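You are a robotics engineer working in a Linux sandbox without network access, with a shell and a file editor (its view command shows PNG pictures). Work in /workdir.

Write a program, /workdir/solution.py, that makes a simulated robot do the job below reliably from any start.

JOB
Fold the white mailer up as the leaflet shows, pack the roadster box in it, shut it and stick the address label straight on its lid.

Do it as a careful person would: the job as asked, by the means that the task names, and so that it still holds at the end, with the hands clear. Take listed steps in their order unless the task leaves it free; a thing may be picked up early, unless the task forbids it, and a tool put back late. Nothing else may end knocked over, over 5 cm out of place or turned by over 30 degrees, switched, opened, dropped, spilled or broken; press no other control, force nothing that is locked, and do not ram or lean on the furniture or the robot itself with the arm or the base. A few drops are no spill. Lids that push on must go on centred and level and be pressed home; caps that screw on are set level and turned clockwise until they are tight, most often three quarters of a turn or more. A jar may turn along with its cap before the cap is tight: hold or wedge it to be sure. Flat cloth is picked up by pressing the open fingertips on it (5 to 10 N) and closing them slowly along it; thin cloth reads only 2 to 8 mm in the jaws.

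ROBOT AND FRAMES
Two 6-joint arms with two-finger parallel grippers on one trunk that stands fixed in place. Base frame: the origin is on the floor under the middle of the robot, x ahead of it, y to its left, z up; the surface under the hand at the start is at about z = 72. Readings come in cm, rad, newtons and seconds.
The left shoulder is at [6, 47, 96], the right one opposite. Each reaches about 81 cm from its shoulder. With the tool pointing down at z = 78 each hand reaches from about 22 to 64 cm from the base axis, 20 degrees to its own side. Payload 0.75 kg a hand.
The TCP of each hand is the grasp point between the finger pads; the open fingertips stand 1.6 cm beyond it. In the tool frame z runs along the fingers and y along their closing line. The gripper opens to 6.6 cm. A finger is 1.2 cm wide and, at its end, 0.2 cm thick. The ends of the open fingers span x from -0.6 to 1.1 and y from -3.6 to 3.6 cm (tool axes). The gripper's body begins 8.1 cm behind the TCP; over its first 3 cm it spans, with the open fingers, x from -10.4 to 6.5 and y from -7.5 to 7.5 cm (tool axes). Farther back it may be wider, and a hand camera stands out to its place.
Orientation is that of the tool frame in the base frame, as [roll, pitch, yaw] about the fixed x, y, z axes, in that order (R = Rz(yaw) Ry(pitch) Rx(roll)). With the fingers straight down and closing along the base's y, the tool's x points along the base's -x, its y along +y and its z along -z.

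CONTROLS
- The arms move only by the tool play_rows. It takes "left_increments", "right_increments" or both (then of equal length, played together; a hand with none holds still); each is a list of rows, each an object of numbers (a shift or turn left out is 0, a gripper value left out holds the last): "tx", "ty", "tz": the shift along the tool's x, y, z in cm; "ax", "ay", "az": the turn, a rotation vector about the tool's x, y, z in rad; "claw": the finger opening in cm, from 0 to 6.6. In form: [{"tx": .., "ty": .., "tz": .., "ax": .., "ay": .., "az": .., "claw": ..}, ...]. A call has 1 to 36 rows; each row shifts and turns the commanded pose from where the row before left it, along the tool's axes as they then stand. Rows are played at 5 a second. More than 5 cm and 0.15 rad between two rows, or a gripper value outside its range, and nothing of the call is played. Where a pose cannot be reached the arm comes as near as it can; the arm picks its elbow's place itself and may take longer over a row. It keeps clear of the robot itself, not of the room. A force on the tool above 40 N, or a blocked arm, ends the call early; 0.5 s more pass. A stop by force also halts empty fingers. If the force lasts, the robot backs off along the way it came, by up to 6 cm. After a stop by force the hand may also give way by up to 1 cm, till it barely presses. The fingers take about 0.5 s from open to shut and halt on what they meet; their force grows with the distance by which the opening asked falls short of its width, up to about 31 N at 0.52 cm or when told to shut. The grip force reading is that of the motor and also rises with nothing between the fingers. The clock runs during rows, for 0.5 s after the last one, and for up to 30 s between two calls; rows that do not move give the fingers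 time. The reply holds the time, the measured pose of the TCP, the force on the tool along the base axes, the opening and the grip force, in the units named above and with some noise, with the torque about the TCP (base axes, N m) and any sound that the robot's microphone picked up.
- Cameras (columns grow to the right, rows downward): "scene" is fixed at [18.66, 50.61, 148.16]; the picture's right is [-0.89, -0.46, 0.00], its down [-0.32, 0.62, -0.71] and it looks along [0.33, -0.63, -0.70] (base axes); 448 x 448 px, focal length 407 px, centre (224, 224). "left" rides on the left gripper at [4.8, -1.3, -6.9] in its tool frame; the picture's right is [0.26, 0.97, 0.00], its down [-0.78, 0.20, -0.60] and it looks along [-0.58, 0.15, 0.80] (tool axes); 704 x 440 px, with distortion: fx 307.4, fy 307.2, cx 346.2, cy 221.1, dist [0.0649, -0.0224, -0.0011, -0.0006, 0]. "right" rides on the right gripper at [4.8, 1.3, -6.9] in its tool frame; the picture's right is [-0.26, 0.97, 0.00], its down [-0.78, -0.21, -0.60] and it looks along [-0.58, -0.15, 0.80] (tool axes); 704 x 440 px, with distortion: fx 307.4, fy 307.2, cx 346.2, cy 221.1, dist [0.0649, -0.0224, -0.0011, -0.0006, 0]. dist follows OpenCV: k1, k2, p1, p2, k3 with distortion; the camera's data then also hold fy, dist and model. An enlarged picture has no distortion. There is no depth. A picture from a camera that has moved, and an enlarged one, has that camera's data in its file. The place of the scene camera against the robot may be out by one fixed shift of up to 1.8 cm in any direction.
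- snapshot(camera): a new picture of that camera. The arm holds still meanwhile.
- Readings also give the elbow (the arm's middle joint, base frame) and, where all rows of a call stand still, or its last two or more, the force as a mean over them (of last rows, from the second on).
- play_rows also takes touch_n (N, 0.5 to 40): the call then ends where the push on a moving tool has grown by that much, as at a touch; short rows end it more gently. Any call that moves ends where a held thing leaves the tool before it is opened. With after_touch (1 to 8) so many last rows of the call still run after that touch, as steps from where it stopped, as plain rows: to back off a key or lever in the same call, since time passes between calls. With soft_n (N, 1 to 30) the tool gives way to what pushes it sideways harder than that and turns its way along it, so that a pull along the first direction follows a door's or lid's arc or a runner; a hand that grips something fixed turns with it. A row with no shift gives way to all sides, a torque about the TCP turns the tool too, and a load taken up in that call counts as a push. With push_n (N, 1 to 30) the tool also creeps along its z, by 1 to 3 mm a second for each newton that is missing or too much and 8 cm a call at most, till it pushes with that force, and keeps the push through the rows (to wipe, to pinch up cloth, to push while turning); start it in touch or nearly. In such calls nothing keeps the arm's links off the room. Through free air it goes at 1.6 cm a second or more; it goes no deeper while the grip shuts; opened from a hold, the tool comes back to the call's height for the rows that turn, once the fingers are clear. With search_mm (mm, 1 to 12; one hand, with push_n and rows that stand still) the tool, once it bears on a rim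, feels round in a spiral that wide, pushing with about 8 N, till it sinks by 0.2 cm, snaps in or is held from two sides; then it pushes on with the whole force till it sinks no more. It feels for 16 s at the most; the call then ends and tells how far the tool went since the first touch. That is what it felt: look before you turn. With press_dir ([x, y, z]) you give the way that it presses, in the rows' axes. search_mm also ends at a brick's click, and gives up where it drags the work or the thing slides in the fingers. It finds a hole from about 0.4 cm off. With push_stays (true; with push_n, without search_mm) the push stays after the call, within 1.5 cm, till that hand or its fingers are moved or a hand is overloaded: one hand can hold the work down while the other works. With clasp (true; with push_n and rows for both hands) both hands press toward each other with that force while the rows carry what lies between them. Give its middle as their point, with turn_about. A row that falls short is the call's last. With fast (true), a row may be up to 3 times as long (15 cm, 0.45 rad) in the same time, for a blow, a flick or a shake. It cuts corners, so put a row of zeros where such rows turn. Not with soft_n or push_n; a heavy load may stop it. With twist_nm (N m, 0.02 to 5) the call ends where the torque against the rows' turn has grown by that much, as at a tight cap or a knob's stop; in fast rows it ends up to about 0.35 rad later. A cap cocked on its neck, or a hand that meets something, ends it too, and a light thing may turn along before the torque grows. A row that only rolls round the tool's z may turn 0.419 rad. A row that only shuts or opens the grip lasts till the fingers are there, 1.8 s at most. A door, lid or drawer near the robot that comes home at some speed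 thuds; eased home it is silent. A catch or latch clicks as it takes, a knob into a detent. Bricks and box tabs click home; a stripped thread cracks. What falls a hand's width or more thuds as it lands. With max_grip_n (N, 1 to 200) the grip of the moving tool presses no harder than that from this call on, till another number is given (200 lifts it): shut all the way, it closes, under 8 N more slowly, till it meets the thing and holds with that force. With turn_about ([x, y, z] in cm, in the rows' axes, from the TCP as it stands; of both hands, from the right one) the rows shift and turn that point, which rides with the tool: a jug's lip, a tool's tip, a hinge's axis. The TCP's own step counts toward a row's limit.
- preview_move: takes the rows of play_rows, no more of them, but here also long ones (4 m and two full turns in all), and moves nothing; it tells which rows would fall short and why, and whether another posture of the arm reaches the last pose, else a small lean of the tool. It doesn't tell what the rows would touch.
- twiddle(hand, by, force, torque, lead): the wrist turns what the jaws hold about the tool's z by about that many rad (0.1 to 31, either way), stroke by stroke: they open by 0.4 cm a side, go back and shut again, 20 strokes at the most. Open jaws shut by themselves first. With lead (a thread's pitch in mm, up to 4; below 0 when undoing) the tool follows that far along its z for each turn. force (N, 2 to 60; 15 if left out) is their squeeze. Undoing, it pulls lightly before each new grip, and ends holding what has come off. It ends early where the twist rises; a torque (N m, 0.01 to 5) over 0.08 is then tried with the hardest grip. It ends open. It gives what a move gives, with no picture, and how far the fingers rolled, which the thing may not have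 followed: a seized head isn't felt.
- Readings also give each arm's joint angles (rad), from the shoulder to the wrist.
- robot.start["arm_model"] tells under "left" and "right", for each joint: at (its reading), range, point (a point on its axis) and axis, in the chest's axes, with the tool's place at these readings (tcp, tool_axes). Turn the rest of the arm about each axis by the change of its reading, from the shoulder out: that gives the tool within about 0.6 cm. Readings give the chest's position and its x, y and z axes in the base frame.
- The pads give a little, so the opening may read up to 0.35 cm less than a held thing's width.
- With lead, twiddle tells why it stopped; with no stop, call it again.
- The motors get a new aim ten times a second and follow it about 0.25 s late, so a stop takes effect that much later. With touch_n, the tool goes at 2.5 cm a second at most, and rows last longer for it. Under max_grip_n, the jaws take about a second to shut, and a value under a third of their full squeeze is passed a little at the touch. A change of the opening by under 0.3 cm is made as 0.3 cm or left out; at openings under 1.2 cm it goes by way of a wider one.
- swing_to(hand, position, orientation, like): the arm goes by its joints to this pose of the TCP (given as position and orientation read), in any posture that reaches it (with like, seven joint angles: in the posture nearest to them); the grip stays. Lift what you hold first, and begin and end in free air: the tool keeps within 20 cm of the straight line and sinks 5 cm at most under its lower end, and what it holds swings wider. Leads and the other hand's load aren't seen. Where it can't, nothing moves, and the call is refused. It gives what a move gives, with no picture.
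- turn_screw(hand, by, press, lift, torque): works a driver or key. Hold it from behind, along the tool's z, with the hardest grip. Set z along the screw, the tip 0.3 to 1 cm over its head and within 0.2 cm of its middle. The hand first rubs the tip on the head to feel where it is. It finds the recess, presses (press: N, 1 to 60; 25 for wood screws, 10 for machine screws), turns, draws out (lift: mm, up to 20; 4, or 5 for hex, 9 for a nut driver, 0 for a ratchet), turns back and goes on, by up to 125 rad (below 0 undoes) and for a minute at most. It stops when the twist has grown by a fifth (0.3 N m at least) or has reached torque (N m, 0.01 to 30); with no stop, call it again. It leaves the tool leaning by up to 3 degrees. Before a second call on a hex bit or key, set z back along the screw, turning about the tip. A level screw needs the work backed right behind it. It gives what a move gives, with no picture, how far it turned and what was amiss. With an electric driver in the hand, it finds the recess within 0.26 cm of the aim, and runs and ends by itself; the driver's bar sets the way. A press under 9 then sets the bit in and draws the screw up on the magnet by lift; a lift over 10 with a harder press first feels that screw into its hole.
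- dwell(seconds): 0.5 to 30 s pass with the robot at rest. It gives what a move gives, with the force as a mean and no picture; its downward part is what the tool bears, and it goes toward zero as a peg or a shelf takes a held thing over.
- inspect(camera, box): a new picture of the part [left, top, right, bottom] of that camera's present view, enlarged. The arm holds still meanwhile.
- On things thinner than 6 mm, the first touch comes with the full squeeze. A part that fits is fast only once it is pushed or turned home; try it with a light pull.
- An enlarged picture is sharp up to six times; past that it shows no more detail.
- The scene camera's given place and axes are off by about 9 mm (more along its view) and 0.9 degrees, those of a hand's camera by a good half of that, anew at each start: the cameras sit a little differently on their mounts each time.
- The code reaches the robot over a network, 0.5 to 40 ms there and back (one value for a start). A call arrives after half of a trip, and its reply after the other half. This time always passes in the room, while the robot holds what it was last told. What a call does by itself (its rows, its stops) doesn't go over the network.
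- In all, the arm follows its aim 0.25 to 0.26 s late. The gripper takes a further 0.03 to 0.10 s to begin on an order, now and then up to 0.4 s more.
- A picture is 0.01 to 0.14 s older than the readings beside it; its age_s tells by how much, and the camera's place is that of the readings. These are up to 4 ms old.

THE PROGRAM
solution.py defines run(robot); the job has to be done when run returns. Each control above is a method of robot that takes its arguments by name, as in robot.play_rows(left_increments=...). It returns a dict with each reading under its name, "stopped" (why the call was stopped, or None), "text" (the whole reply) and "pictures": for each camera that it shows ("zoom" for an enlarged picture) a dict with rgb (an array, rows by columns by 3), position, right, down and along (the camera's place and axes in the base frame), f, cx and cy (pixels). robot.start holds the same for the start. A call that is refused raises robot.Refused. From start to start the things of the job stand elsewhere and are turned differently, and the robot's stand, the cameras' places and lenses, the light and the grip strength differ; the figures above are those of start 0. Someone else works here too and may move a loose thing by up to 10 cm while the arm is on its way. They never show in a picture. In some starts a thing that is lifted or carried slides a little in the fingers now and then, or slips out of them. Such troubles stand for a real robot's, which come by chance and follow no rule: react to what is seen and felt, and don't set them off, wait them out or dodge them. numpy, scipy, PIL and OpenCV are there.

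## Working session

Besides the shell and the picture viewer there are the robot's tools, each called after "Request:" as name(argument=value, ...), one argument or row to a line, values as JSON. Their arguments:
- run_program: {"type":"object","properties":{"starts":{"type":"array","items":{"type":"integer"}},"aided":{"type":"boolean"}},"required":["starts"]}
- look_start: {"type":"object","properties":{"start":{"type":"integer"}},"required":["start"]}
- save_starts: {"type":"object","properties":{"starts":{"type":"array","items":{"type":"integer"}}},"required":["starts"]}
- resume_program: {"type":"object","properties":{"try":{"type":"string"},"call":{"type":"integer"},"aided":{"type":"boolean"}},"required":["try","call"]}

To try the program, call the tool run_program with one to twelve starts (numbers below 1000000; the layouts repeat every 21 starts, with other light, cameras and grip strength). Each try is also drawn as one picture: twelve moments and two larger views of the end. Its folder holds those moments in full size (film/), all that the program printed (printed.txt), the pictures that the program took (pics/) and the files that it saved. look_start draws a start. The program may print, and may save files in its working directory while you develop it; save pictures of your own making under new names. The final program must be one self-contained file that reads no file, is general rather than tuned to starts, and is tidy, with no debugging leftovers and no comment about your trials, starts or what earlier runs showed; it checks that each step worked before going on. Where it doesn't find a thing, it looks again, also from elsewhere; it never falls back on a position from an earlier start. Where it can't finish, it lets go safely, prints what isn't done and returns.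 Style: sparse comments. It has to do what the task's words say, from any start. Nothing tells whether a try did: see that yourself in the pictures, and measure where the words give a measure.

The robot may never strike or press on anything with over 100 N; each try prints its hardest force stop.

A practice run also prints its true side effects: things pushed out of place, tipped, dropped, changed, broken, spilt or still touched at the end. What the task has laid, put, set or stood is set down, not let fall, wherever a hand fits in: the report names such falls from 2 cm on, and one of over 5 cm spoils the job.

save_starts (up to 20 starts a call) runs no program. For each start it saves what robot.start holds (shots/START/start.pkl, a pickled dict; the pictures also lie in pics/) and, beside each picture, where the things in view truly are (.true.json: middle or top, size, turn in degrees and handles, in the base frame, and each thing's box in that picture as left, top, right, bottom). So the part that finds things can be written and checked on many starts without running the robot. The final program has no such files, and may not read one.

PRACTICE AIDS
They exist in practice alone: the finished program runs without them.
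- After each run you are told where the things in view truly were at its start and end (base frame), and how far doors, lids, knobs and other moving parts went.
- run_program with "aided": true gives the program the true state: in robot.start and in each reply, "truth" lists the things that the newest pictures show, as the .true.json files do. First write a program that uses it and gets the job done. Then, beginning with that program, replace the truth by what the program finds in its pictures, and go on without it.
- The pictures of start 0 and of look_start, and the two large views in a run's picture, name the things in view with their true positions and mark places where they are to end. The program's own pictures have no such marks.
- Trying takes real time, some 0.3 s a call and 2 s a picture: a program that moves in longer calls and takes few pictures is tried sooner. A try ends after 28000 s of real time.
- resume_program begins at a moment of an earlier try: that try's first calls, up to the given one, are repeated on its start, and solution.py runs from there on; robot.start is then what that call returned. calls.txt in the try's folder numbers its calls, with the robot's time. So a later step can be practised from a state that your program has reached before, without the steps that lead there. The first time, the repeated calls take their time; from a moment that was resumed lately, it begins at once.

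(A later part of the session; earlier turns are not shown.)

```bash
cd /workdir/src; cat e_job.py
```

```text
"#The job"
BENCH = dict(x=35, y=-1.5, yaw=-90)
TRAY = dict(x=36.6, y=0, yaw=-90)
DESK = dict(x=40.5, y=-1, yaw=-90)
SHELF = dict(x=57, y=20, yaw=90)
RAISED, TOP, ASIDE = 21, 4.85, 2.1
WALL_GRIP = np.array([8.49, 0, 2.2]), tool(slant(35, -90), -V)
SWEPT, SPRUNG, LOCKED = (46, 32, 2), (50, 53, 65), (89.5, 85, 94)
SQUEEZES = (1, .94, .89, .84, .78, .7, .97, .91, .86, .8)
def low(R):
    """How far the lowest corner of a fingertip lies under its middle."""
    return .6 * abs(R[2, 0])
def between(path): return [(p0 + (p1 - p0) * k, R0 @ rot(rotvec(R0.T @ R1) * k)) for (p0, R0, *_), (p1, R1, *_) in zip(path, path[1:]) for k in np.linspace(0, 1, 8)]
def apart(a, b): return np.hypot(a["x"] - b["x"], a["y"] - b["y"]) + abs(wrap(a["yaw"] - b["yaw"], 180)) / 10
def holding(box, grip, height=0): return np.array([box["x"], box["y"], TABLE + 1.7 + height]), rz(box["yaw"]) @ grip
def taken_along(pose, then, now):
    """Where a thing is after the hand that holds it has moved."""
    turn = np.degrees(rotvec(now[1] @ then[1].T)[2]); x, y, _ = now[0] + rz(turn) @ ([pose["x"], pose["y"], 0] - then[0])
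    return dict(x=x, y=y, yaw=pose["yaw"] + turn)
def side_wall(outer, top, inner, hand="right"): return {hand + " outer": outer, hand + " top": top, hand + " inner": inner}
def curled(outer, rest):
    top = min(.7 * rest, 60 + rest / 6)
    return side_wall(outer, top, rest - top)
class Hands:
    """What is known of the mailer, and the looks and holds that the steps share."""
    def __init__(s, robot):
        s.rig = Rig(robot); s.arm = s.rig.arm; s.state = FLAT | BENCH; s.layouts = []
        s.box = None; s.clicked = set(); s.label_grip = None; s.tries = 0
    def frame(s, hand, pose=()): return Frame(s.state | dict(pose), hand)
    def move(s, hand, path, speed=5, **options): s.rig.move({hand: path}, speed, **options)
    def both(s, hand, pairs, speed=5, **options): s.rig.move(dict(zip((hand, OTHER[hand]), zip(*pairs))), speed, **options)
    def fits(s, hand, target, sights, unsure, others):
        views = []
        for more in (sights, [(40, 25), (-50, 30)]):
            views += [s.rig.watch(hand, s.frame(hand)(np.array(target))[0], s.state["yaw"] + 90 + SIDE[hand] * (toward - 90), by, 27) for toward, by in more]
            for reach in (2.4, 12): yield *fit_mailer(s.state, views, unsure, others, reach), views
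    def look(s, hand, target, sights, unsure, others=()):
        """Measures the mailer anew; where it isn't as expected, searches wider and looks from elsewhere too."""
        state, share = None, .18
        for fit in s.fits(hand, target, sights, unsure, others):
            if fit[1] > share: state, share, views = fit
            if share > .25: break
        if not state: raise Trouble("the mailer is not seen as it should be")
        s.state = state; s.rig.height = RAISED * (MAILER.edges(state)[0][:, 2].max() > TABLE + 7)
        return views
    def withdraw(s):
        """Lets go of whatever the hands hold and takes them clear; a hand that holds the mailer down goes last."""
        s.rig.height = RAISED; hands = sorted(SIDE if s.label_grip is None else ["left"], key=lambda hand: -s.arm[hand].push[2])
        if s.arm[hands[-1]].push[2] < -10:
            with suppress(Trouble): s.rig.bear(hands[-1], 12)
        for hand in hands:
            arm = s.arm[hand]
            with suppress(Trouble): s.rig.sync(hand)
            with suppress(Trouble): s.rig.jaws(hand, np.clip(arm.width + 1.5, 4, OPEN), 2, max_grip_n=200)
            for back, up in ((10, 2), (7, 2), (3, 4), (0, 6)):
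                with suppress(Trouble):
                    s.rig.sync(hand)
                    if arm.goal[0][2] < TABLE + RAISED: s.rig.leave(hand, back, up)
                    break
            with suppress(Trouble): s.rig.home(hand)
    def pinch(s, hand, at, force=200):
        """Shuts the fingers gently on card."""
        s.arm[hand].claw = 0; at = (*at[:2], 0)
        s.move(hand, [at], 2, wait=3, max_grip_n=9); s.move(hand, [at], wait=2, max_grip_n=force)
        if not .08 < s.arm[hand].width < 1.3: raise Trouble("the fingers missed the card")
    def reach_down(s, hand, u, v, R, opening, top=CARD):
        m = s.frame(hand); p = np.array([u, v, top + low(R)]); s.rig.goto(hand, [m(p + 7 * UP, R, opening), m(p + UP, R)])
        return p
    def hold_base(s, hand, v, by, opening):
        R = lean(by, 0); m = s.frame(hand); p = s.reach_down(hand, 0, v, R, opening)
        s.move(hand, [m(p, R), m(p, R, None, -10 * UP)], 4)
    def lift_off(s, hand):
        p, R = s.arm[hand].pose(); s.move(hand, [(p + 3 * UP, R), (p + 11 * UP, R)], 15)
    def drag(s, u, top, leans, *poses):
        """Slides the mailer with a fingertip of each hand pressed on it."""
        p = np.array([u, 0, top]); route = [s.state]; paths = {}
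        for pose in poses:
            last = route[-1]; count = int(max(abs(pose.get("yaw", last["yaw"]) - last["yaw"]) / 10, apart(last, last | pose) / 5)) + 1
            route += [last | {k: last[k] + (pose[k] - last[k]) * (n + 1) / count for k in pose} for n in range(count)]
        for hand, arm in s.arm.items():
            options = [[(s.frame(hand, pose)(p)[0], tool(slant(by, -toward * SIDE[hand]), -U)) for pose in route] for by, toward in grid(leans, (110, 70, 30))]
            way = min(options, key=lambda way: arm.posture(way)[0] + 8 * way[0][1][2, 2]); at, R = way[0]
            s.rig.goto(hand, [(at + 7 * UP, R, 0), (at + UP, R)], then=way); s.move(hand, [(at, R, None, -6 * UP)]); s.rig.bear(hand, 7)
        for hand, arm in s.arm.items():
            p[2] = arm.pose()[0][2] - TABLE; places = [s.frame(hand, pose)(p)[0] for pose in route]
            paths[hand] = [(b, None, None, 3.5 * (b - a) / max(.5, norm(b - a)) - 8 * UP) for a, b in zip(places, places[1:])] + [(places[-1],), (places[-1] + 9 * UP,)]
        s.rig.move(paths, 7); s.state = route[-1]
class Survey(Hands):
    """Finds the blank, calibrates the arms on it and clears a place to work."""
    def sight(s, hand, toward, by, far, roll):
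        """Looks at the flat blank, which tells where the camera truly is."""
        view = s.rig.watch(hand, s.frame(hand)(4 * V)[0], -SIDE[hand] * toward, by, far, roll); place = view.eye, view.axes
        sighting = sight_blank(view, s.state) if len(s.layouts) > 1 else None
        if not sighting:
            view.eye, view.axes = place; rough = find_blank(view); sighting = rough and sight_blank(view, rough)
        if sighting:
            R = place[1] @ sighting[3].T; x, y, _ = place[0] - R @ sighting[2]
            s.state.update(x=x, y=y, yaw=np.degrees(np.arctan2(R[1, 0], R[0, 0]))); s.layouts[-1][1].append(sighting)
        return bool(sighting)
    def gauge(s, sights, enough):
        """Calibrates both arms on the blank where it now lies."""
        s.layouts.append((s.state, [])); s.rig.height = 0
        for hand in SIDE:
            count = 0
            for where in sights:
                if count < enough: count += s.sight(hand, *where)
            s.rig.home(hand)
            if count < 2: raise Trouble("the blank is not seen")
        calibrate(list(s.arm.values()), s.layouts); s.state = dict(s.state)
    def survey(s):
        s.rig.home(*SIDE); s.gauge([(110, 15, 36, None), (165, 22, 32, 1.5), (60, 25, 32, -1.5), (90, 30, 40, None), (130, 30, 30, 0)], 3)
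        return True
    def see_box(s, near):
        """Looks for the box where it was last seen, then over the table."""
        places = [(near["x"], near["y"], 32)] if near else []
        for x, y, far in places + [(50, 19, 32), (45, 25, 40), (45, 5, 40), (35, 35, 35), (42, -10, 40)]:
            box = find_box(s.rig.watch("left", np.array([x, y, TABLE]), 120, 12, far))
            if box: return box
        raise Trouble("the roadster box is not seen")
    def grip_for(s, box, route):
        """The best tool axes, in the box's own, for carrying it through these poses; None if there are none."""
        options = []
        for turn, pitch in grid([0, 180], [0, -15, 15, -30, 30]):
            grip = rz(turn) @ ry(pitch) @ DOWN; path = [holding(box, grip, 9), holding(box, grip)] + [holding(pose, grip, z) for pose, z in route]
            options.append((s.arm["left"].posture(path)[0] + abs(pitch) / 20, grip, path))
        cost, grip, path = min(options, key=lambda option: option[0])
        return (grip, path) if cost < 10 else None
    def draw_box(s, box):
        """Slides the box toward the left shoulder with a fingertip."""
        p = np.array([box["x"], box["y"], TABLE + 3.4]); way = unit([-3, 6, 0]); R = lean(55, 115); p += low(R) * UP
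        s.rig.goto("left", [(p + 8 * UP, R, 0), (p + UP, R)]); force = 2 * way - 6 * UP
        s.move("left", [(p,), (p, None, None, force), (p + 7 * way, None, None, force), (p + 7 * way,), (p + 7 * way + 6 * UP,)])
    def take_box(s, goal, route):
        """Picks the box up after a last look from just above it; gives the grip and the goal, turned the short way."""
        for _ in range(5):
            box = s.box; goal = goal | dict(yaw=box["yaw"] + wrap(goal["yaw"] - box["yaw"], 180)); plan = s.grip_for(box, [(goal, z) for z in route])
            if plan:
                grip, path = plan; s.rig.goto("left", [(*path[0], OPEN)], then=path); s.box = find_box(s.rig.picture("left"))
                if s.box and apart(s.box, box) < 2: break
            else: s.draw_box(box); s.box = None
            s.box = s.box or s.see_box(box)
        else: raise Trouble("the roadster box cannot be taken where it lies")
        box = s.box = s.box | dict(yaw=box["yaw"] + wrap(s.box["yaw"] - box["yaw"], 180))
        s.move("left", [holding(box, grip, 4), holding(box, grip)], 8, free=True); s.move("left", [(*holding(box, grip), 0)], 3, wait=3, max_grip_n=200)
        if not 3.8 < s.arm["left"].width < 4.7: raise Trouble("the roadster box is not held")
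        return grip, goal
    def carry(s, path, speed):
        """Carries the box; if the way is blocked, sets it down where it is."""
        try: s.move("left", path, speed, carry=True)
        except Trouble:
            s.rig.sync("left"); s.box = s.box | dict(zip("xy", s.arm["left"].goal[0]))
            if s.arm["left"].width > 3: s.rig.touch("left", -UP, s.arm["left"].goal[0][2] - TABLE - 1.2)
            raise
    def clear_box(s):
        s.box = s.see_box(s.box)
        if s.box["y"] > SHELF["y"] + 10 or apart(s.box, SHELF) < 3 + s.tries: s.rig.home("left"); return True
        grip, goal = s.take_box(SHELF, [1.2, 0])
        s.carry([holding(s.box, grip, 1.2), holding(goal, grip, 1.2), holding(goal, grip, .1), (*holding(goal, grip), None, -3 * UP)], 8)
        s.box = goal; s.rig.let_go("left", 7, 2, OPEN)
    def on_bench(s, slack=0): return apart(s.state, BENCH) < 1.8 + slack and abs(s.state["yaw"] - BENCH["yaw"]) < 4 + 2 * slack and s.state["x"] > BENCH["x"] - .8 - slack
    def to_bench(s):
        """The blank turns less than the fingertips do, so they go farther round."""
        halfway = dict(x=np.clip(s.state["x"], 31, BENCH["x"]), y=(s.state["y"] + BENCH["y"]) / 2)
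        s.drag(11.2, CARD, (0, 10, 20, 30), halfway, BENCH | dict(yaw=BENCH["yaw"] + .3 * wrap(BENCH["yaw"] - s.state["yaw"], 360)))
        s.state.update(BENCH); s.rig.home(*SIDE)
    def lay_out(s):
        try: s.to_bench()
        except Trouble: s.withdraw()
        s.gauge([(90, 20, 24, 0), (150, 35, 24, 2), (30, 35, 24, -2), (100, 50, 24, 1), (60, 50, 24, -1), (180, 15, 26, -2.5), (130, 55, 26, -1)], 7)
        return s.on_bench(.2 * s.tries)
class Walls(Survey):
    """Raises the front and back walls. The left hand works and the right one holds."""
    def pry_ear(s, end):
        """Presses a fingertip against the ear's cut edge and lifts the ear by friction."""
        m = s.frame("left"); arm = s.arm["left"]; R = tool(slant(8, 0), -V); p = tip_at([13.67, 6.9 * end, .9], R, 5.5, U)
        s.rig.goto("left", [m(p + 4 * UP, R, 5.5), m(p, R)])
        if not s.rig.touch("left", -UP, 2): raise Trouble("the table was not felt")
        p = m.local(arm.goal[0]); s.rig.bear("right", 23)
        s.move("left", [m(p, None, None, -4 * UP)]); s.rig.jaws("left", 4.3, 2); s.move("left", [m(p, None, None, -6 * U - 5 * UP)], 3)
        s.move("left", [m(p + 4.67 * (slant(90 - a, 0) - U), None, None, -6 * U) for a in (13, 26, 40, 50)])
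        p = m.local(arm.goal[0]); arm.claw = OPEN
        s.move("left", [m(p + 1.5 * U + UP), m(p + 3.5 * U + 3 * UP)], max_grip_n=200)
    def lever_wall(s, end, angles, seconds):
        """Slides a finger under the raised ear, takes the ear lightly and turns the wall by it."""
        if not angles[0][0]: s.pry_ear(end)
        m = s.frame("left"); R = tool([1, end * angles[0][1], 1], -V)
        def under(u, v, z, opening=OPEN): return m(tip_at([u, end * v, z], R, opening, -UP), R, opening)
        def at(a, behind, force=0):
            along = slant(90 - a, 90 * end); back = np.array([1, end * behind, 1]); ear = unit(back - along * (back @ along))
            push = force * (8 * slant(a, -90 * end) - np.interp(a, [70, 110], [0, 9]) * UP); hinge = [8.5, end * np.interp(a, [45, 120], [5.26, 4.8]), .14]
            return m(hinge + (3 - .3 * end) * along + 1.2 * ear, tool(back, -end * along), 0, push), (*held, None, m.R @ (-push * V - 19 * UP))
        held = s.arm["right"].goal; first = at(*angles[0])[0]; over = [at(a, behind, 1) for a, behind in angles[1:]]; top, behind = angles[-1]
        if angles[0][0]: s.rig.goto("left", [(first[0] - 7 * first[1][:, 2], first[1], 4), first[:2]], 8, then=[own for own, _ in over])
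        else:
            s.rig.goto("left", [under(16, 7.4, 4), under(14.3, 7.4, .7)], 8, then=[own for own, _ in over])
            s.move("left", [under(12.6, 7.4, .5), under(11, 7.8, .7), under(9.8, 8, .9, 4), (*first[:2], 1.2)], 4)
        s.pinch("left", first, 16)
        s.both("left", over); s.rig.dwell(seconds)
        s.both("left", [at(a, behind) for a in np.linspace(top, .62 * top - 5, 4)[1:]], 6); s.rig.let_go("left", 7, 3, 2.5)
    def front_wall(s):
        s.look("left", (2, 0, 1), [(-30, 35), (25, 25)], ["front"]); now = s.state["front"]
        if now > 80 - 3 * s.tries: return True
        s.rig.home("left")
        if not s.on_bench(1): return s.to_bench()
        s.hold_base("right", 2.7, 35, 3.8); s.lever_wall(-1, [(a, -.15) for a in np.linspace(now * (now > 12), 150, 11)], 8)
        s.state.update({"front": 88, "right front ear": -18}); s.lift_off("right"); s.rig.home("right")
    def back_wall(s):
        s.look("left", (2, 3, 3), [(-30, 40), (10, 30)], ["back", "lid", "front"]); now = s.state["back"]; s.rig.home("left")
        if now > 62: return True
        if now < 12 and not s.on_bench(2.5): return s.to_bench()
        s.hold_base("right", 1.3, 30, OPEN); lying = now + s.state["lid"]
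        if now < 25:
            s.lever_wall(1, [(now * (now > 12), 0), (30, .2), (45, .4), (62, .7)] if now > 12 else [(0, 0), (15, 0), (30, .2), (45, .4), (62, .7)], .5); now = lying = 30
        s.overfold(now, lying)
< truncated lines 216-308 >
... "lid", *ears.values())
            loose = [wall for wall, ear in ears.items() if s.state[ear] < 75 - 3 * k]
            if not loose or s.state[hand + " outer"] > 25: break
            if k == 3: raise Trouble(f"the {hand} ears do not stay in")
            for wall in loose: s.fold_ear(hand, wall, 6)
        if s.state[hand + " outer"] < 35: s.sweep(hand)
        if hand == "left": s.square_front(hand)
        s.roll(hand)
    def left_side(s):
        if s.see_side("left", "back", "lid"): return True
        s.rig.home("left"); s.hold_back("right", dict(x=35.5, y=4, yaw=-93)); s.side("left"); s.rig.let_go("right", 9); s.rig.home("right")
    def right_side(s):
        s.rig.home("left"); done = s.see_side("right", "lid"); s.rig.home("right")
        if done: return True
        s.hold_side("left", dict(x=35.5, y=6, yaw=-86)); s.side("right"); s.rig.home("right")
        s.move("left", [s.arm["left"].pose()]); s.slide_tray("left", TRAY); s.rig.let_go("left", 7)
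class Lid(Sides):
    """Packs the box and shuts the lid."""
    def strayed(s):
        """Brings the open tray back if it has left its place, and tells whether it had."""
        if apart(s.state, TRAY) < 2.5 + s.tries or s.state["lid"] > 25: return False
        s.hold_side("left", TRAY); s.rig.let_go("left", 7)
        return True
    def packed(s):
        u, v, _ = s.frame("left").local(np.array([s.box["x"], s.box["y"], 0]))
        return abs(u) < 2 and -1.4 < v < 2.8 and abs(wrap(s.box["yaw"] - s.state["yaw"], 180)) < 12
    def pack(s):
        s.look("left", (0, 3, 3), [(-40, 35), (0, 20)], ["lid", "flap"])
        if s.strayed(): return False
        s.box = s.see_box(s.box)
        if s.packed(): return True
        m = s.frame("left"); grip, goal = s.take_box(s.state, [7, 0]); R = holding(goal, grip)[1]
        def at(u, v, z): return m([u, v, 1.7 + z])[0], R
        beside = m.local(holding(s.box, grip)[0])[0] > 15 or s.box["x"] > s.state["x"] + 12
        first = [holding(s.box, grip, 1.2), at(20, 6, 1.2), at(16, -3.2, 1.2), at(16, -3.2, 6)] if beside else [holding(s.box, grip, 6)]
        s.carry(first + [at(0, -3.2, 6), at(0, -1.5, 6), at(0, -.7, 4.8)], 8); s.carry([at(0, -.7, .4), (*at(0, -.7, .3), None, -3 * UP)], 5)
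        s.box = goal; s.rig.jaws("left", 5.1, 2); s.move("left", [at(0, -.9, 5.3), at(0, -3, 10)], 10)
    def on_flap(s, m, folds, by, opening=0, force=0):
        Q, t = placed(folds)["flap"]; R = tool(cos(by) * Q @ V + sin(by) * U, -U if by > 20 else U)
        return m(Q @ [4, 22.2, .14] + t, R, opening, -force * placed(folds)["lid"][0] @ V)
    def hold_flap(s, hand, by, lid):
        """Takes the tuck flap, sets the lid upright and presses the mailer down through it."""
        m = s.frame(hand); upright = s.state | dict(lid=lid, flap=0); p = s.on_flap(m, s.state, by, 4)[0]
        then = [s.on_flap(m, upright | dict(lid=lid - .12 * a, flap=a), by) for a in ([0] if by > 20 else range(0, 101, 20))]; R = then[0][1]
        s.rig.goto(hand, [(p - 5 * R[:, 2], R, 4), (p, R)], 8, then=then); s.pinch(hand, (p, R))
        s.move(hand, [(p, R, 0, -12 * UP), s.on_flap(m, upright, by, 0, 14)], 4); s.state = upright
        s.look(OTHER[hand], (2, 5, 8), [(-10, 60), (-50, 45)], ["lid", "flap"])
        since = s.arm[hand].pose(); s.state.update(lid=10, flap=0); s.move(hand, [s.on_flap(s.frame(hand), s.state, by, 0, 18)], 4)
        s.state["y"] += s.arm[hand].pose()[0][1] - since[0][1]; s.state["lid"] = 8
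    def fold_wing(s, hand):
        """Pushes the wing round with one finger and squeezes it against the lid with the other."""
        holder = s.arm[OTHER[hand]]; held, push, since = holder.goal, holder.push, holder.pose()
        def at(e, force=6, opening=5, r=3, out=0):
            R = lean(55, np.interp(e, [0, 90], [22, 8])); folds = s.state | {"right wing": e}; m = s.frame(hand, taken_along(s.state, since, holder.pose()))
            own = m(against(folds, "right wing", 7.71 + r, 16.2, R, opening, -V) - out * R[:, 2], R, opening, force * placed(folds)["right wing"][0][:, 2])
            return own, (*held, None, push - own[3])
        steps = [(10, 3, 5, 2.7), (35, 6, 5, 2.7), (60,), (80,), (100,), (120, 6, 3.8), (135, 3, 2.7)]
        s.rig.goto(hand, [at(-18, 0, 5, 2.9, 5)[0], at(-18, 0, 5, 2.7)[0]], then=[at(*step)[0] for step in steps])
        for step in steps: s.both(hand, [at(*step)], 6)
        s.both(hand, [at(162, 0, 1.1)], 2, wait=5)
        s.both(hand, [at(125, 0, 4), at(100, 0), at(80, 0), at(76, 0, 5, 3, 6)], 8); s.state[hand + " wing"] = 90
    def see_lid(s, hand, *more, others=()): s.look(hand, (0, 6, 10), [(-10, 60), (-50, 45)], ["lid", "flap", *more], others)
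    def left_wing(s):
        s.see_lid("left", "left wing")
        if s.state["left wing"] > 87 - 2 * s.tries: return True
        if s.strayed(): return False
        s.rig.home("left"); s.hold_flap("right", 30, 6); s.fold_wing("left"); s.rig.let_go("right", 6, 0, 3); s.rig.home("right"); s.state["lid"] = 2
    def right_wing(s):
        """Folds the second wing, and then the tuck flap by which the lid is held."""
        s.see_lid("left", "right wing"); loose = s.state["right wing"] < 87 - 2 * s.tries
        if not loose and s.state["flap"] > 35: return True
        if s.strayed(): return False
        s.hold_flap("left", 6, 0)
        if loose: s.fold_wing("right")
        s.rig.home("right"); s.bend_flap()
    def bend_flap(s):
        """The lid leans back meanwhile, so that the crease cannot push the tray from under it."""
        m = s.frame("left")
        def at(lid, flap, down): return *s.on_flap(m, s.state | dict(lid=lid, flap=flap), 6)[:3], -down * UP
        s.move("left", [at(-9, 15, 14), at(-14, 30, 14), at(-17, 45, 13), at(-17, 60, 12), at(-16, 80, 11), at(-15, 100, 10)], 7, wait=3)
        s.move("left", [at(-11, 80, 10), at(-7, 60, 10)], 9); s.rig.let_go("left", 4, 3, 3); s.state.update(lid=-6, flap=51)
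    def dab(s, pose, u, v, R, force=8):
        """The left hand's waypoints for pressing on the shut lid."""
        return [s.frame("left", pose)([-u, v, TOP + low(R) + z], R, 0, -down * UP) for z, down in ((1.5, 0), (.2, 0), (0, force))]
    def tuck(s, stop):
        """Lowers the lid and curls the flap in behind the front wall, while the right hand backs the tray."""
        m = s.frame("left"); arm = s.arm["left"]
        def axes(lid): return placed(s.state | dict(lid=lid))["lid"]
        def at(lid, flap, inward=0, down=0, wider=0, out=0):
            by = np.interp(lid, [-8, 15, 25, 60], [24, 14, 14, 22]); R = tool(slant(by, -90), U); across = rx(by)[:, 1]; Q, t = axes(lid)
            tip = spot(s.state | dict(lid=lid, flap=flap), "flap", -2, 23.4); opening = min(5, (t - tip) @ Q[:, 2] / (Q[:, 2] @ across)) + wider
            push = Q @ [0, -inward, down]; shove = max(0, push[1] + .3 * push[2]) * np.array([-.17, 1, 0])
            return m(tip + across * opening / 2 - out * R[:, 2], R, opening, push + shove * U), (*stop, None, m.R @ -shove)
        lid, flap = s.state["lid"], s.state["flap"]; steps = (0, 62, 2, 0, 1.2), (20, 78, 5, 1, .8), (32, 96, 7, 2, .3), (42, 111, 7.5, 3); inward = 7.5
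        path = [at(lid, flap, 0, 0, 1.5)] + [at(max(min(lid + 10, 52), a), *more) for a, *more in steps]
        s.rig.goto("left", [at(lid, flap - 12, 0, 0, 1.5, 2)[0]], then=[own for own, _ in path + [at(77, 112)]])
        for pair in path: s.both("left", [pair])
        for lid, flap, *more in ((52, 118, 3), (61, 118, 3, -.3), (68, 117, 4, -.6), (74, 113, 5, -.7)):
            short = m.R.T @ (arm.pose()[0] - arm.goal[0]) - m.R.T @ (s.arm["right"].pose()[0] - stop[0]) * V
            inward = np.clip(inward + 2 * short @ axes(lid)[0][:, 1], 4, 12); s.both("left", [at(lid, flap, inward, *more)])
    def press_home(s, stop):
        """Opens the fingers and presses the lid down with the rear one."""
        m = s.frame("left"); arm = s.arm["left"]; hinge = np.array([0, 5.26, 4.95])
        u, v, z = m.local(tip_at(*arm.pose(), arm.width, -m.R[:, 1])) - hinge; now = np.degrees(np.arctan2(-v, z)); far = np.hypot(v, z)
        def at(lid, by, opening, down, least=5.5):
            R = tool(slant(by, -90), U); Q = rx(lid)
            return m(tip_at(Q @ [u, 0, max(far, least)] + hinge, R, opening, V), R, opening, -down * Q[:, 1]), stop
        s.both("left", [at(now, 12, min(OPEN, arm.claw + .6), 5, 0), at(now + 1, 6, OPEN, 6)], 2)
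        s.both("left", [at(84, 6, OPEN, 9), at(90, 6, OPEN, 14), at(90, 6, OPEN, 22)], 3, wait=3)
    def shut(s):
        s.see_lid("left", others=[dict(lid=0, flap=50), dict(lid=50, flap=44), dict(lid=91.4, flap=88)])
        if s.state["lid"] > 88 - s.tries: return True
        if s.strayed(): return False
        if s.state["lid"] > 70:
            dab = s.dab({}, 0, -3.5, lean(35, 0), 18); p, R, *_ = dab[0]
            s.rig.goto("left", [(p + 6 * UP, R, 0)], then=dab); s.move("left", dab, 4, wait=3); s.lift_off("left")
        else:
            m = s.frame("right"); R = lean(55, 30); p = np.array([4.5, 5.65, 2.8])
            s.rig.home("left"); s.rig.goto("right", [m(p + [3, 4, 5], R, 0), m(p + 1.5 * V, R), m(p, R)], 8); stop = s.arm["right"].goal
            s.tuck(stop); s.press_home(stop); s.rig.leave("left", 4, 3); s.rig.leave("right", 6, 4); s.rig.home("right")
        s.state.update(lid=91, flap=88)
class Job(Lid):
    """Labels the mailer."""
    def see_label(s):
        for x, y, far in ((49, -38, 30), (42, -32, 34), (52, -46, 34), (40, -48, 34)):
            label = find_label(s.rig.watch("right", np.array([x, y, TABLE + 7.5]), 180, 15, far))
            if label: break
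        else: raise Trouble("the label is not seen")
        views = [s.rig.watch("right", np.array([label[k] for k in "xyz"]), toward, 25, 21) for toward in (-150, 110)]
        label = refine(LABEL, label, dict(x=2, y=2, z=1, yaw=10), views, (15, 10, 6, 6), [papery(view) for view in views])
        return refine(LABEL, label, dict(x=.2, y=.2, z=.2, yaw=1), views, (2, 1.5))
    def see_shut(s):
        """Looks at the shut mailer; gives the label's pose if it is on the lid."""
        views = s.look("left", (0, 0, 4), [(-50, 40), (0, 15)], []); s.rig.home("left")
        share, label = max((find_print(view, s.state, TABLE + TOP) for view in views), key=lambda fit: fit[0])
        return label if share > .5 else None
    def to_desk(s):
        s.see_shut()
        if apart(s.state, DESK) < 2 + s.tries / 2: return True
        s.drag(6, TOP, (25, 35), DESK); s.rig.home("right")
    def peel(s):
        """Pinches the label's free end and lifts it off, with the hand swivelled where the arm needs room."""
        label = s.see_label(); lid = s.frame("right"); options = []
        def at(R, *step): return Frame(label, "right")(np.array([0, -3, label["z"] - TABLE]) + step, R)[:2]
        def in_place(): view = s.rig.picture("right"); return LABEL.overlap(label, view, papery(view))
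        for camera, swivel in ((-1, 0), (1, 0), (1, -50), (1, -60), (-1, -25)):
            R, Q = (tool(slant(by, -90), camera * U) @ ry(swivel) for by in (65, 45)); path = [(*at(R, *4 * UP - 4 * R[:, 2]), 4), (*at(R, *-4 * R[:, 2]), 2.5), at(R, 0, 0, 0)]
            then = between([at(R, 0, 0, 9), lid([ASIDE, -.3, TOP + 12], Q), lid([ASIDE, -2.6, TOP + 1.2], Q), lid([ASIDE, -5.5, TOP + 1.6], Q)])
            options.append((s.arm["right"].posture(path + then)[0] + abs(swivel) / 25, path, then, R, Q))
        _, path, then, R, Q = min(options, key=lambda option: option[0]); s.rig.goto("right", path[:1], then=path + then)
        if in_place() < .75 - .15 * s.tries: raise Trouble("the label is no longer where it was seen")
        s.move("right", path[1:], 5, free=True); s.move("right", [(*path[-1], 0)], 2, wait=3); s.label_grip = Q
        s.move("right", [at(R, *step) for step in ([0, .1, 1], [0, .5, 2.5], [0, 1, 5], [0, 0, 9])], 4)
        if in_place() > .5: s.label_grip = None; raise Trouble("the label stayed on its feeder")
    def stick(s):
        """Lays the label down far end first, pins it with the other hand and lets go."""
        if s.label_grip is None:
            if s.see_shut(): return True
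            s.peel()
        s.see_shut(); m = s.frame("right"); R = lean(47, 24); pin = s.dab({}, ASIDE, 2.4, R)
        def at(v, z, opening=0): return m([ASIDE, v, TOP + z], s.label_grip, opening)
        s.rig.goto("left", [s.frame("left")([8 - ASIDE, 2.4, TOP + 7.5], R, 0)], then=pin)
        s.move("right", [at(-.3, 12), at(-.3, 8)], 12); s.move("right", [at(-.3, 6)], 6)
        s.move("right", [at(-.3, 5.4), at(-1.2, 4.2), at(-2, 2.7), at(-2.6, 1.2)], 3); s.move("left", pin)
        s.move("right", [at(-2.6, 1.4, 1.4)], 2, wait=2); away = [at(-4, 1.4, 1.4), at(-5.5, 1.6, 1.4)]; s.label_grip = None
        s.move("right", away, 3); s.rig.leave("right", 3, 6); s.rig.home("right")
        s.move("left", pin[:1] + s.dab({}, ASIDE, 0, R), 6, wait=1); s.rig.leave("left", 8, 4)
    def smooth(s):
        """Presses the label down all over, and checks that it is straight."""
        label = s.see_shut()
        if not label: raise Trouble("the label is not seen on the lid")
        dabs = [s.dab(label, u, v, lean(35, 0)) for u, v in ((0, -3), (-2, -3), (2, -3), (2, 0), (-2, 0), (-2, 3), (2, 3))]
        p, R, *_ = dabs[0][0]; s.rig.goto("left", [(p + 5 * UP, R, 0)], then=sum(dabs, []))
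        for dab in dabs: s.move("left", dab, 6, wait=1); s.move("left", dab[:1], 8)
        s.rig.leave("left", 8, 4); label = s.see_shut()
        return label and abs(label["yaw"] - s.state["yaw"]) < 9
    def attempt(s, step):
        """Repeats a step, which looks first and then acts, till it finds its work done."""
        for s.tries in range(6):
            try:
                if step(s): return True
            except (Trouble, ValueError, IndexError) as trouble: print("Trying again:", trouble); s.withdraw()
        return False
    def give_up(s):
        """Lets go of everything; a label that is still held is first lowered to the table."""
        if s.label_grip is not None:
            with suppress(Trouble): s.rig.sync("right"); s.move("right", [s.frame("right")([19, -3, z], s.label_grip) for z in (16, 1.5)], 8)
        s.label_grip = None; s.withdraw()
STEPS = [("find the blank", Job.survey), ("clear a place", Job.clear_box), ("lay the blank out", Job.lay_out), ("raise the front wall", Job.front_wall), ("raise the back wall", Job.back_wall),
         ("lock the left side", Job.left_side), ("lock the right side", Job.right_side), ("pack the box", Job.pack), ("fold the left wing", Job.left_wing), ("fold the right wing", Job.right_wing),
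         ("shut the lid", Job.shut), ("move the parcel within reach", Job.to_desk), ("stick the label on", Job.stick), ("press the label down straight", Job.smooth)]
def run(robot):
    job = Job(robot)
    for done, (_, step) in enumerate(STEPS):
        if not job.attempt(step):
            job.give_up(); print("Not done:", "; ".join(name for name, _ in STEPS[done:]))
            return
```

```bash
cd /workdir/src; sed -n 212,312p e_job.py
```

```text
        s.hold_base("right", 1.3, 30, OPEN); lying = now + s.state["lid"]
        if now < 25:
            s.lever_wall(1, [(now * (now > 12), 0), (30, .2), (45, .4), (62, .7)] if now > 12 else [(0, 0), (15, 0), (30, .2), (45, .4), (62, .7)], .5); now = lying = 30
        s.overfold(now, lying)
    def overfold(s, back, lid):
        """Takes the lid, which stands at that angle to the table, and bends the back wall far over by it."""
        m = s.frame("left"); s.rig.height = RAISED * (back > 35)
        def at(back, lid, drift=0, off=-.14, opening=0, u=6.5, force=0, raised=0, m=m):
            along, normal = rx(lid).T[1:]; skew = np.interp(back, [15, 60], [12, 30]); R = tool(cos(skew) * (cos(raised) * U + sin(raised) * normal) + sin(skew) * along, -along)
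            p = [u, 5.26 - drift, .14] + 4.81 * rx(back)[:, 1] + 5.7 * along - (off + .14) * normal
            return m(tip_at(p, R, opening, -normal), R, opening, force * normal - np.interp(back, [90, 110], [0, 9]) * UP)
        def bench(*angles): return at(*angles, m=s.frame("left", dict(x=BENCH["x"] + .8, yaw=-90)))
        under = [at(back, lid, 0, 2.5, OPEN, 14.5, 0, 20), at(back, lid, 0, 2.5, OPEN, 10, 0, 20), at(back, lid, 0, 1.2, OPEN, 7.5, 0, 18)]
        under += [at(back + k * (62 - back), lid + k * (62 - lid), 0, 0, opening, 6.5, force, raised) for k, opening, force, raised in ((.25, OPEN, 1, 12), (.6, OPEN, 2, 0), (.94, 2.5, 2, 0))]
        over = [bench(*angles) for angles in ((62, 62), (75, 75, .4), (90, 90, 1.1), (105, 105, 2), (115, 115, 2.8), (125, 123, 3.3), (135, 128, 3.4), (141, 125, 3.4))]
        s.rig.goto("left", under[:1], then=under + over); s.move("left", under[1:], 7); s.pinch("left", at(62, 62))
        s.rig.height = RAISED; s.lift_off("right"); s.rig.home("right")
        s.move("left", over, 6); s.rig.dwell(25)
        s.move("left", [bench(138, 100, 3.4), bench(135, 85, 3.4), bench(105, 70, 2.5), bench(82, 68, 2)], 8); s.rig.let_go("left", 8, 3)
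        s.state.update({"back": 76, "lid": -14, "left back ear": 8, "x": BENCH["x"] - 1.2, "yaw": -90})
class Sides(Walls):
    """Folds the ears in and rolls the side walls over them."""
    def hold_back(s, hand, pose):
        """Takes the back wall by one end, sets it upright and slides the mailer to a pose."""
        def at(m, a, opening, out=0, up=0):
            along = rx(a)[:, 1]; R = tool(sin(60) * U + cos(60) * along, -along)
            return m([7.2, 5.26, .14 + up] + 3 * along - out * R[:, 2], R, opening)
        m = s.frame(hand); a = s.state["back"]
        s.rig.goto(hand, [at(m, a, 4, 7, 2.5), at(m, a, 4, 5.5), at(m, a, 4)], 8); s.pinch(hand, at(m, a, 0))
        s.state.update(pose, back=90); s.move(hand, [at(m, 89.3, 0), at(s.frame(hand), 89.3, 0)]); s.rig.bear(hand, 15)
    def slide_tray(s, hand, pose): s.state.update(pose); s.move(hand, [s.frame(hand)(*WALL_GRIP)])
    def hold_side(s, hand, pose):
        """Takes a finished side wall and slides the mailer to a pose."""
        p, R = WALL_GRIP; m = s.frame(hand)
        s.rig.goto(hand, [m(p - 7 * R[:, 2], R, 3), m(p, R)], 8); s.pinch(hand, m(p, R)); s.slide_tray(hand, pose); s.rig.bear(hand, 15)
    def fold_ear(s, hand, wall, seconds):
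        m = s.frame(hand); end = 1 if wall == "back" else -1; name = f"right {wall} ear"
        def at(e, r=3.3, out=0):
            R = lean(52, np.interp(e, [0, 130], [12, -15] if end > 0 else [3, 0]))
            return m(against({wall: max(86, s.state[wall]), name: e}, name, 8.5 + r, 6.96 * end, R) - out * R[:, 2], R, 0)
        path = [at(e) for e in (10, 35, 60, 80, 100, 120, 132, 143)]
        first = min(0, s.state[f"{hand} {wall} ear"]) - 15
        s.rig.goto(hand, [at(first, 3.8, 5), at(first, 3.5)], then=path); s.move(hand, path, 6); s.rig.dwell(seconds)
        s.move(hand, [at(125), at(100), at(65), at(62, 3.3, 5)], 8); s.state[f"{hand} {wall} ear"] = 82
    def sweep(s, hand):
        """Tips the mailer to get a finger under the side flap, and bends the flap up."""
        m = s.frame(hand); R = lean(50, 0); held = s.arm[OTHER[hand]].pose()
        def at(outer, rest, r=3): return m(against(curled(outer, rest), "right inner", 14.31 + r, 0, R), R, 0)
        tipped = turned(*held, m(-8.83 * U)[0], m.R @ -V, 6.5 * SIDE[hand])
        path = [at(18, 28, 3.2), at(30, 40, 3.2), at(50, 40), at(75, 36), at(88, 40), at(90, 60), at(90, 85)]
        s.rig.goto(hand, [m([20.4, 0, 5], R, 0)], then=path)
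        s.both(hand, [(m([20.4, 0, 1.3]), tipped), (m([18, 0, 1.3]), tipped), (at(9, 14, 3.2), held), (at(9, 14, 3.2), (*held, None, -20 * UP))])
        s.move(hand, path, 6); s.move(hand, [at(80, 55), at(55, 45), at(35, 35)], 12); s.rig.leave(hand, 4)
        s.state.update(side_wall(*SWEPT, hand))
    def square_front(s, hand):
        """Pushes the front wall upright, or its ear would stand too high for the side wall to roll over."""
        m = s.frame(hand); R = tool(slant(5, -90), U)
        def at(a, force=0): return m(against({"front": a}, "front", 5, -9, R), R, 0, force * V)
        s.rig.goto(hand, [(at(68)[0] + 4 * UP, *at(68)[1:]), at(68)]); s.move(hand, [at(85), at(100, 3)], 3, wait=10); s.move(hand, [at(72)]); s.rig.leave(hand, 4)
        s.state["front"] = 88
    def roll(s, hand):
        """Rolls the side flap over the ears between the fingers, squeezes it together and presses its tabs home."""
        m = s.frame(hand); v = -.6
        def at(outer, top, inner, r, by=0, behind=25):
            Q = tool([sin(by), -.12, cos(by)], slant(90, 90 - 1.9 * by)); folds = side_wall(outer, top, inner); axes = placed(folds)["right inner"][0]
            tip = against(folds, "right inner", 14.31 + r, v, Q, 0, -U, 1.2); opening = min(6.2, behind - tip[0])
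            return m(tip_at(tip, Q, opening, -U), Q, opening, (outer > 80) * (behind > 9) * axes @ [7, 0, 10] / (r + .7))
        def prop(u, z, opening):
            Q = tool([.38, -.12, 1], slant(90, 60))
            return m(tip_at([u, v, z], Q, opening, U), Q, opening)
        if s.state[hand + " inner"] < 30: over = [at(20, 18, 4, 3, 18), at(42, 30, 4, 1.5, 18), at(60, 38, 8, 1.4, 18), at(84, 48, 10, 1.4, 14), at(90, 62, 12, 1.5, 8), at(91, 85, 14, 1.7, 3), at(91, 105, 18, 2, 0, 11), at(91, 100, 36, 2.5, 0, 9.4), at(91, 96, 54, 3, 0, 9)]
        else: over = [prop(13, 7, OPEN), prop(12.8, 3.8, OPEN), prop(11.3, 2.9, OPEN), prop(9, 2.7, OPEN), prop(9, 2.9, 4.2), at(91, 82, 52, 2.4, 0, 9.2), at(91, 90, 62, 3, 0, 9)]
        s.rig.goto(hand, over[:1], then=over); s.rig.heard = ""
        for waypoint in over[1:]: s.move(hand, [waypoint])
        s.lock(hand)
    def lock(s, hand):
        """Squeezes the rolled wall flatter each time and rubs it down, till its tabs drop into the slots."""
        m = s.frame(hand); arm = s.arm[hand]; held = s.arm[OTHER[hand]].pose(); R = tool([0, -.12, 1], V); v = -.6
        def at(opening, u, z, out=0, down=0): return m([u + opening / 2, v, z], R, opening, out * U - down * UP), (*held, None, m.R @ (-out * U - 15 * UP))
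        def on(opening, z, down=0): return at(opening, outside - opening, z, -4, down)
        s.both(hand, [at(2.8, 6.2, 1.4), at(1.8, 7.2, 1.4)], 2); s.both(hand, [at(1.3, 7.7, 1.5)], 2, wait=2)
        outside = m.local(arm.pose()[0])[0] + arm.width / 2
        for width in SQUEEZES:
            if "click" in s.rig.heard: break
            s.both(hand, [on(1.6, 1.2), on(1.6, 2.2)], 4); arm.claw = width; s.both(hand, [on(width, 2.2)], 4, wait=3)
            down = np.interp(width, [.7, .9], [12, 5]); s.both(hand, [on(width, 2, 4), on(width, .8, down)], 1, wait=2)
        s.both(hand, [at(3.5, 6.7, 1.2), at(3.5, 6.7, 8)], 8, wait=1)
        if "click" not in s.rig.heard: raise Trouble(f"the {hand} wall did not click home")
        s.state.update(side_wall(*LOCKED, hand) | dict.fromkeys([hand + " front ear", hand + " back ear"], 89.5), front=89); s.clicked.add(hand)
    def see_side(s, hand, *more):
        """Looks at one side, and tells whether it is locked."""
        s.look(hand, (7, 0, 2), [(-25, 35), (15, 15)], [*more, *side_wall(0, 0, 0, hand)], [side_wall(*folds, hand) for folds in (ZERO, SWEPT, SPRUNG, LOCKED)])
        return hand in s.clicked and s.state[hand + " outer"] > 80
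    def side(s, hand):
        ears = {wall: f"{hand} {wall} ear" for wall in ("back", "front")}
        for k in range(4):
            s.see_side(hand, "front", "lid", *ears.values())
            loose = [wall for wall, ear in ears.items() if s.state[ear] < 75 - 3 * k]
            if not loose or s.state[hand + " outer"] > 25: break
            if k == 3: raise Trouble(f"the {hand} ears do not stay in")
            for wall in loose: s.fold_ear(hand, wall, 6)
```

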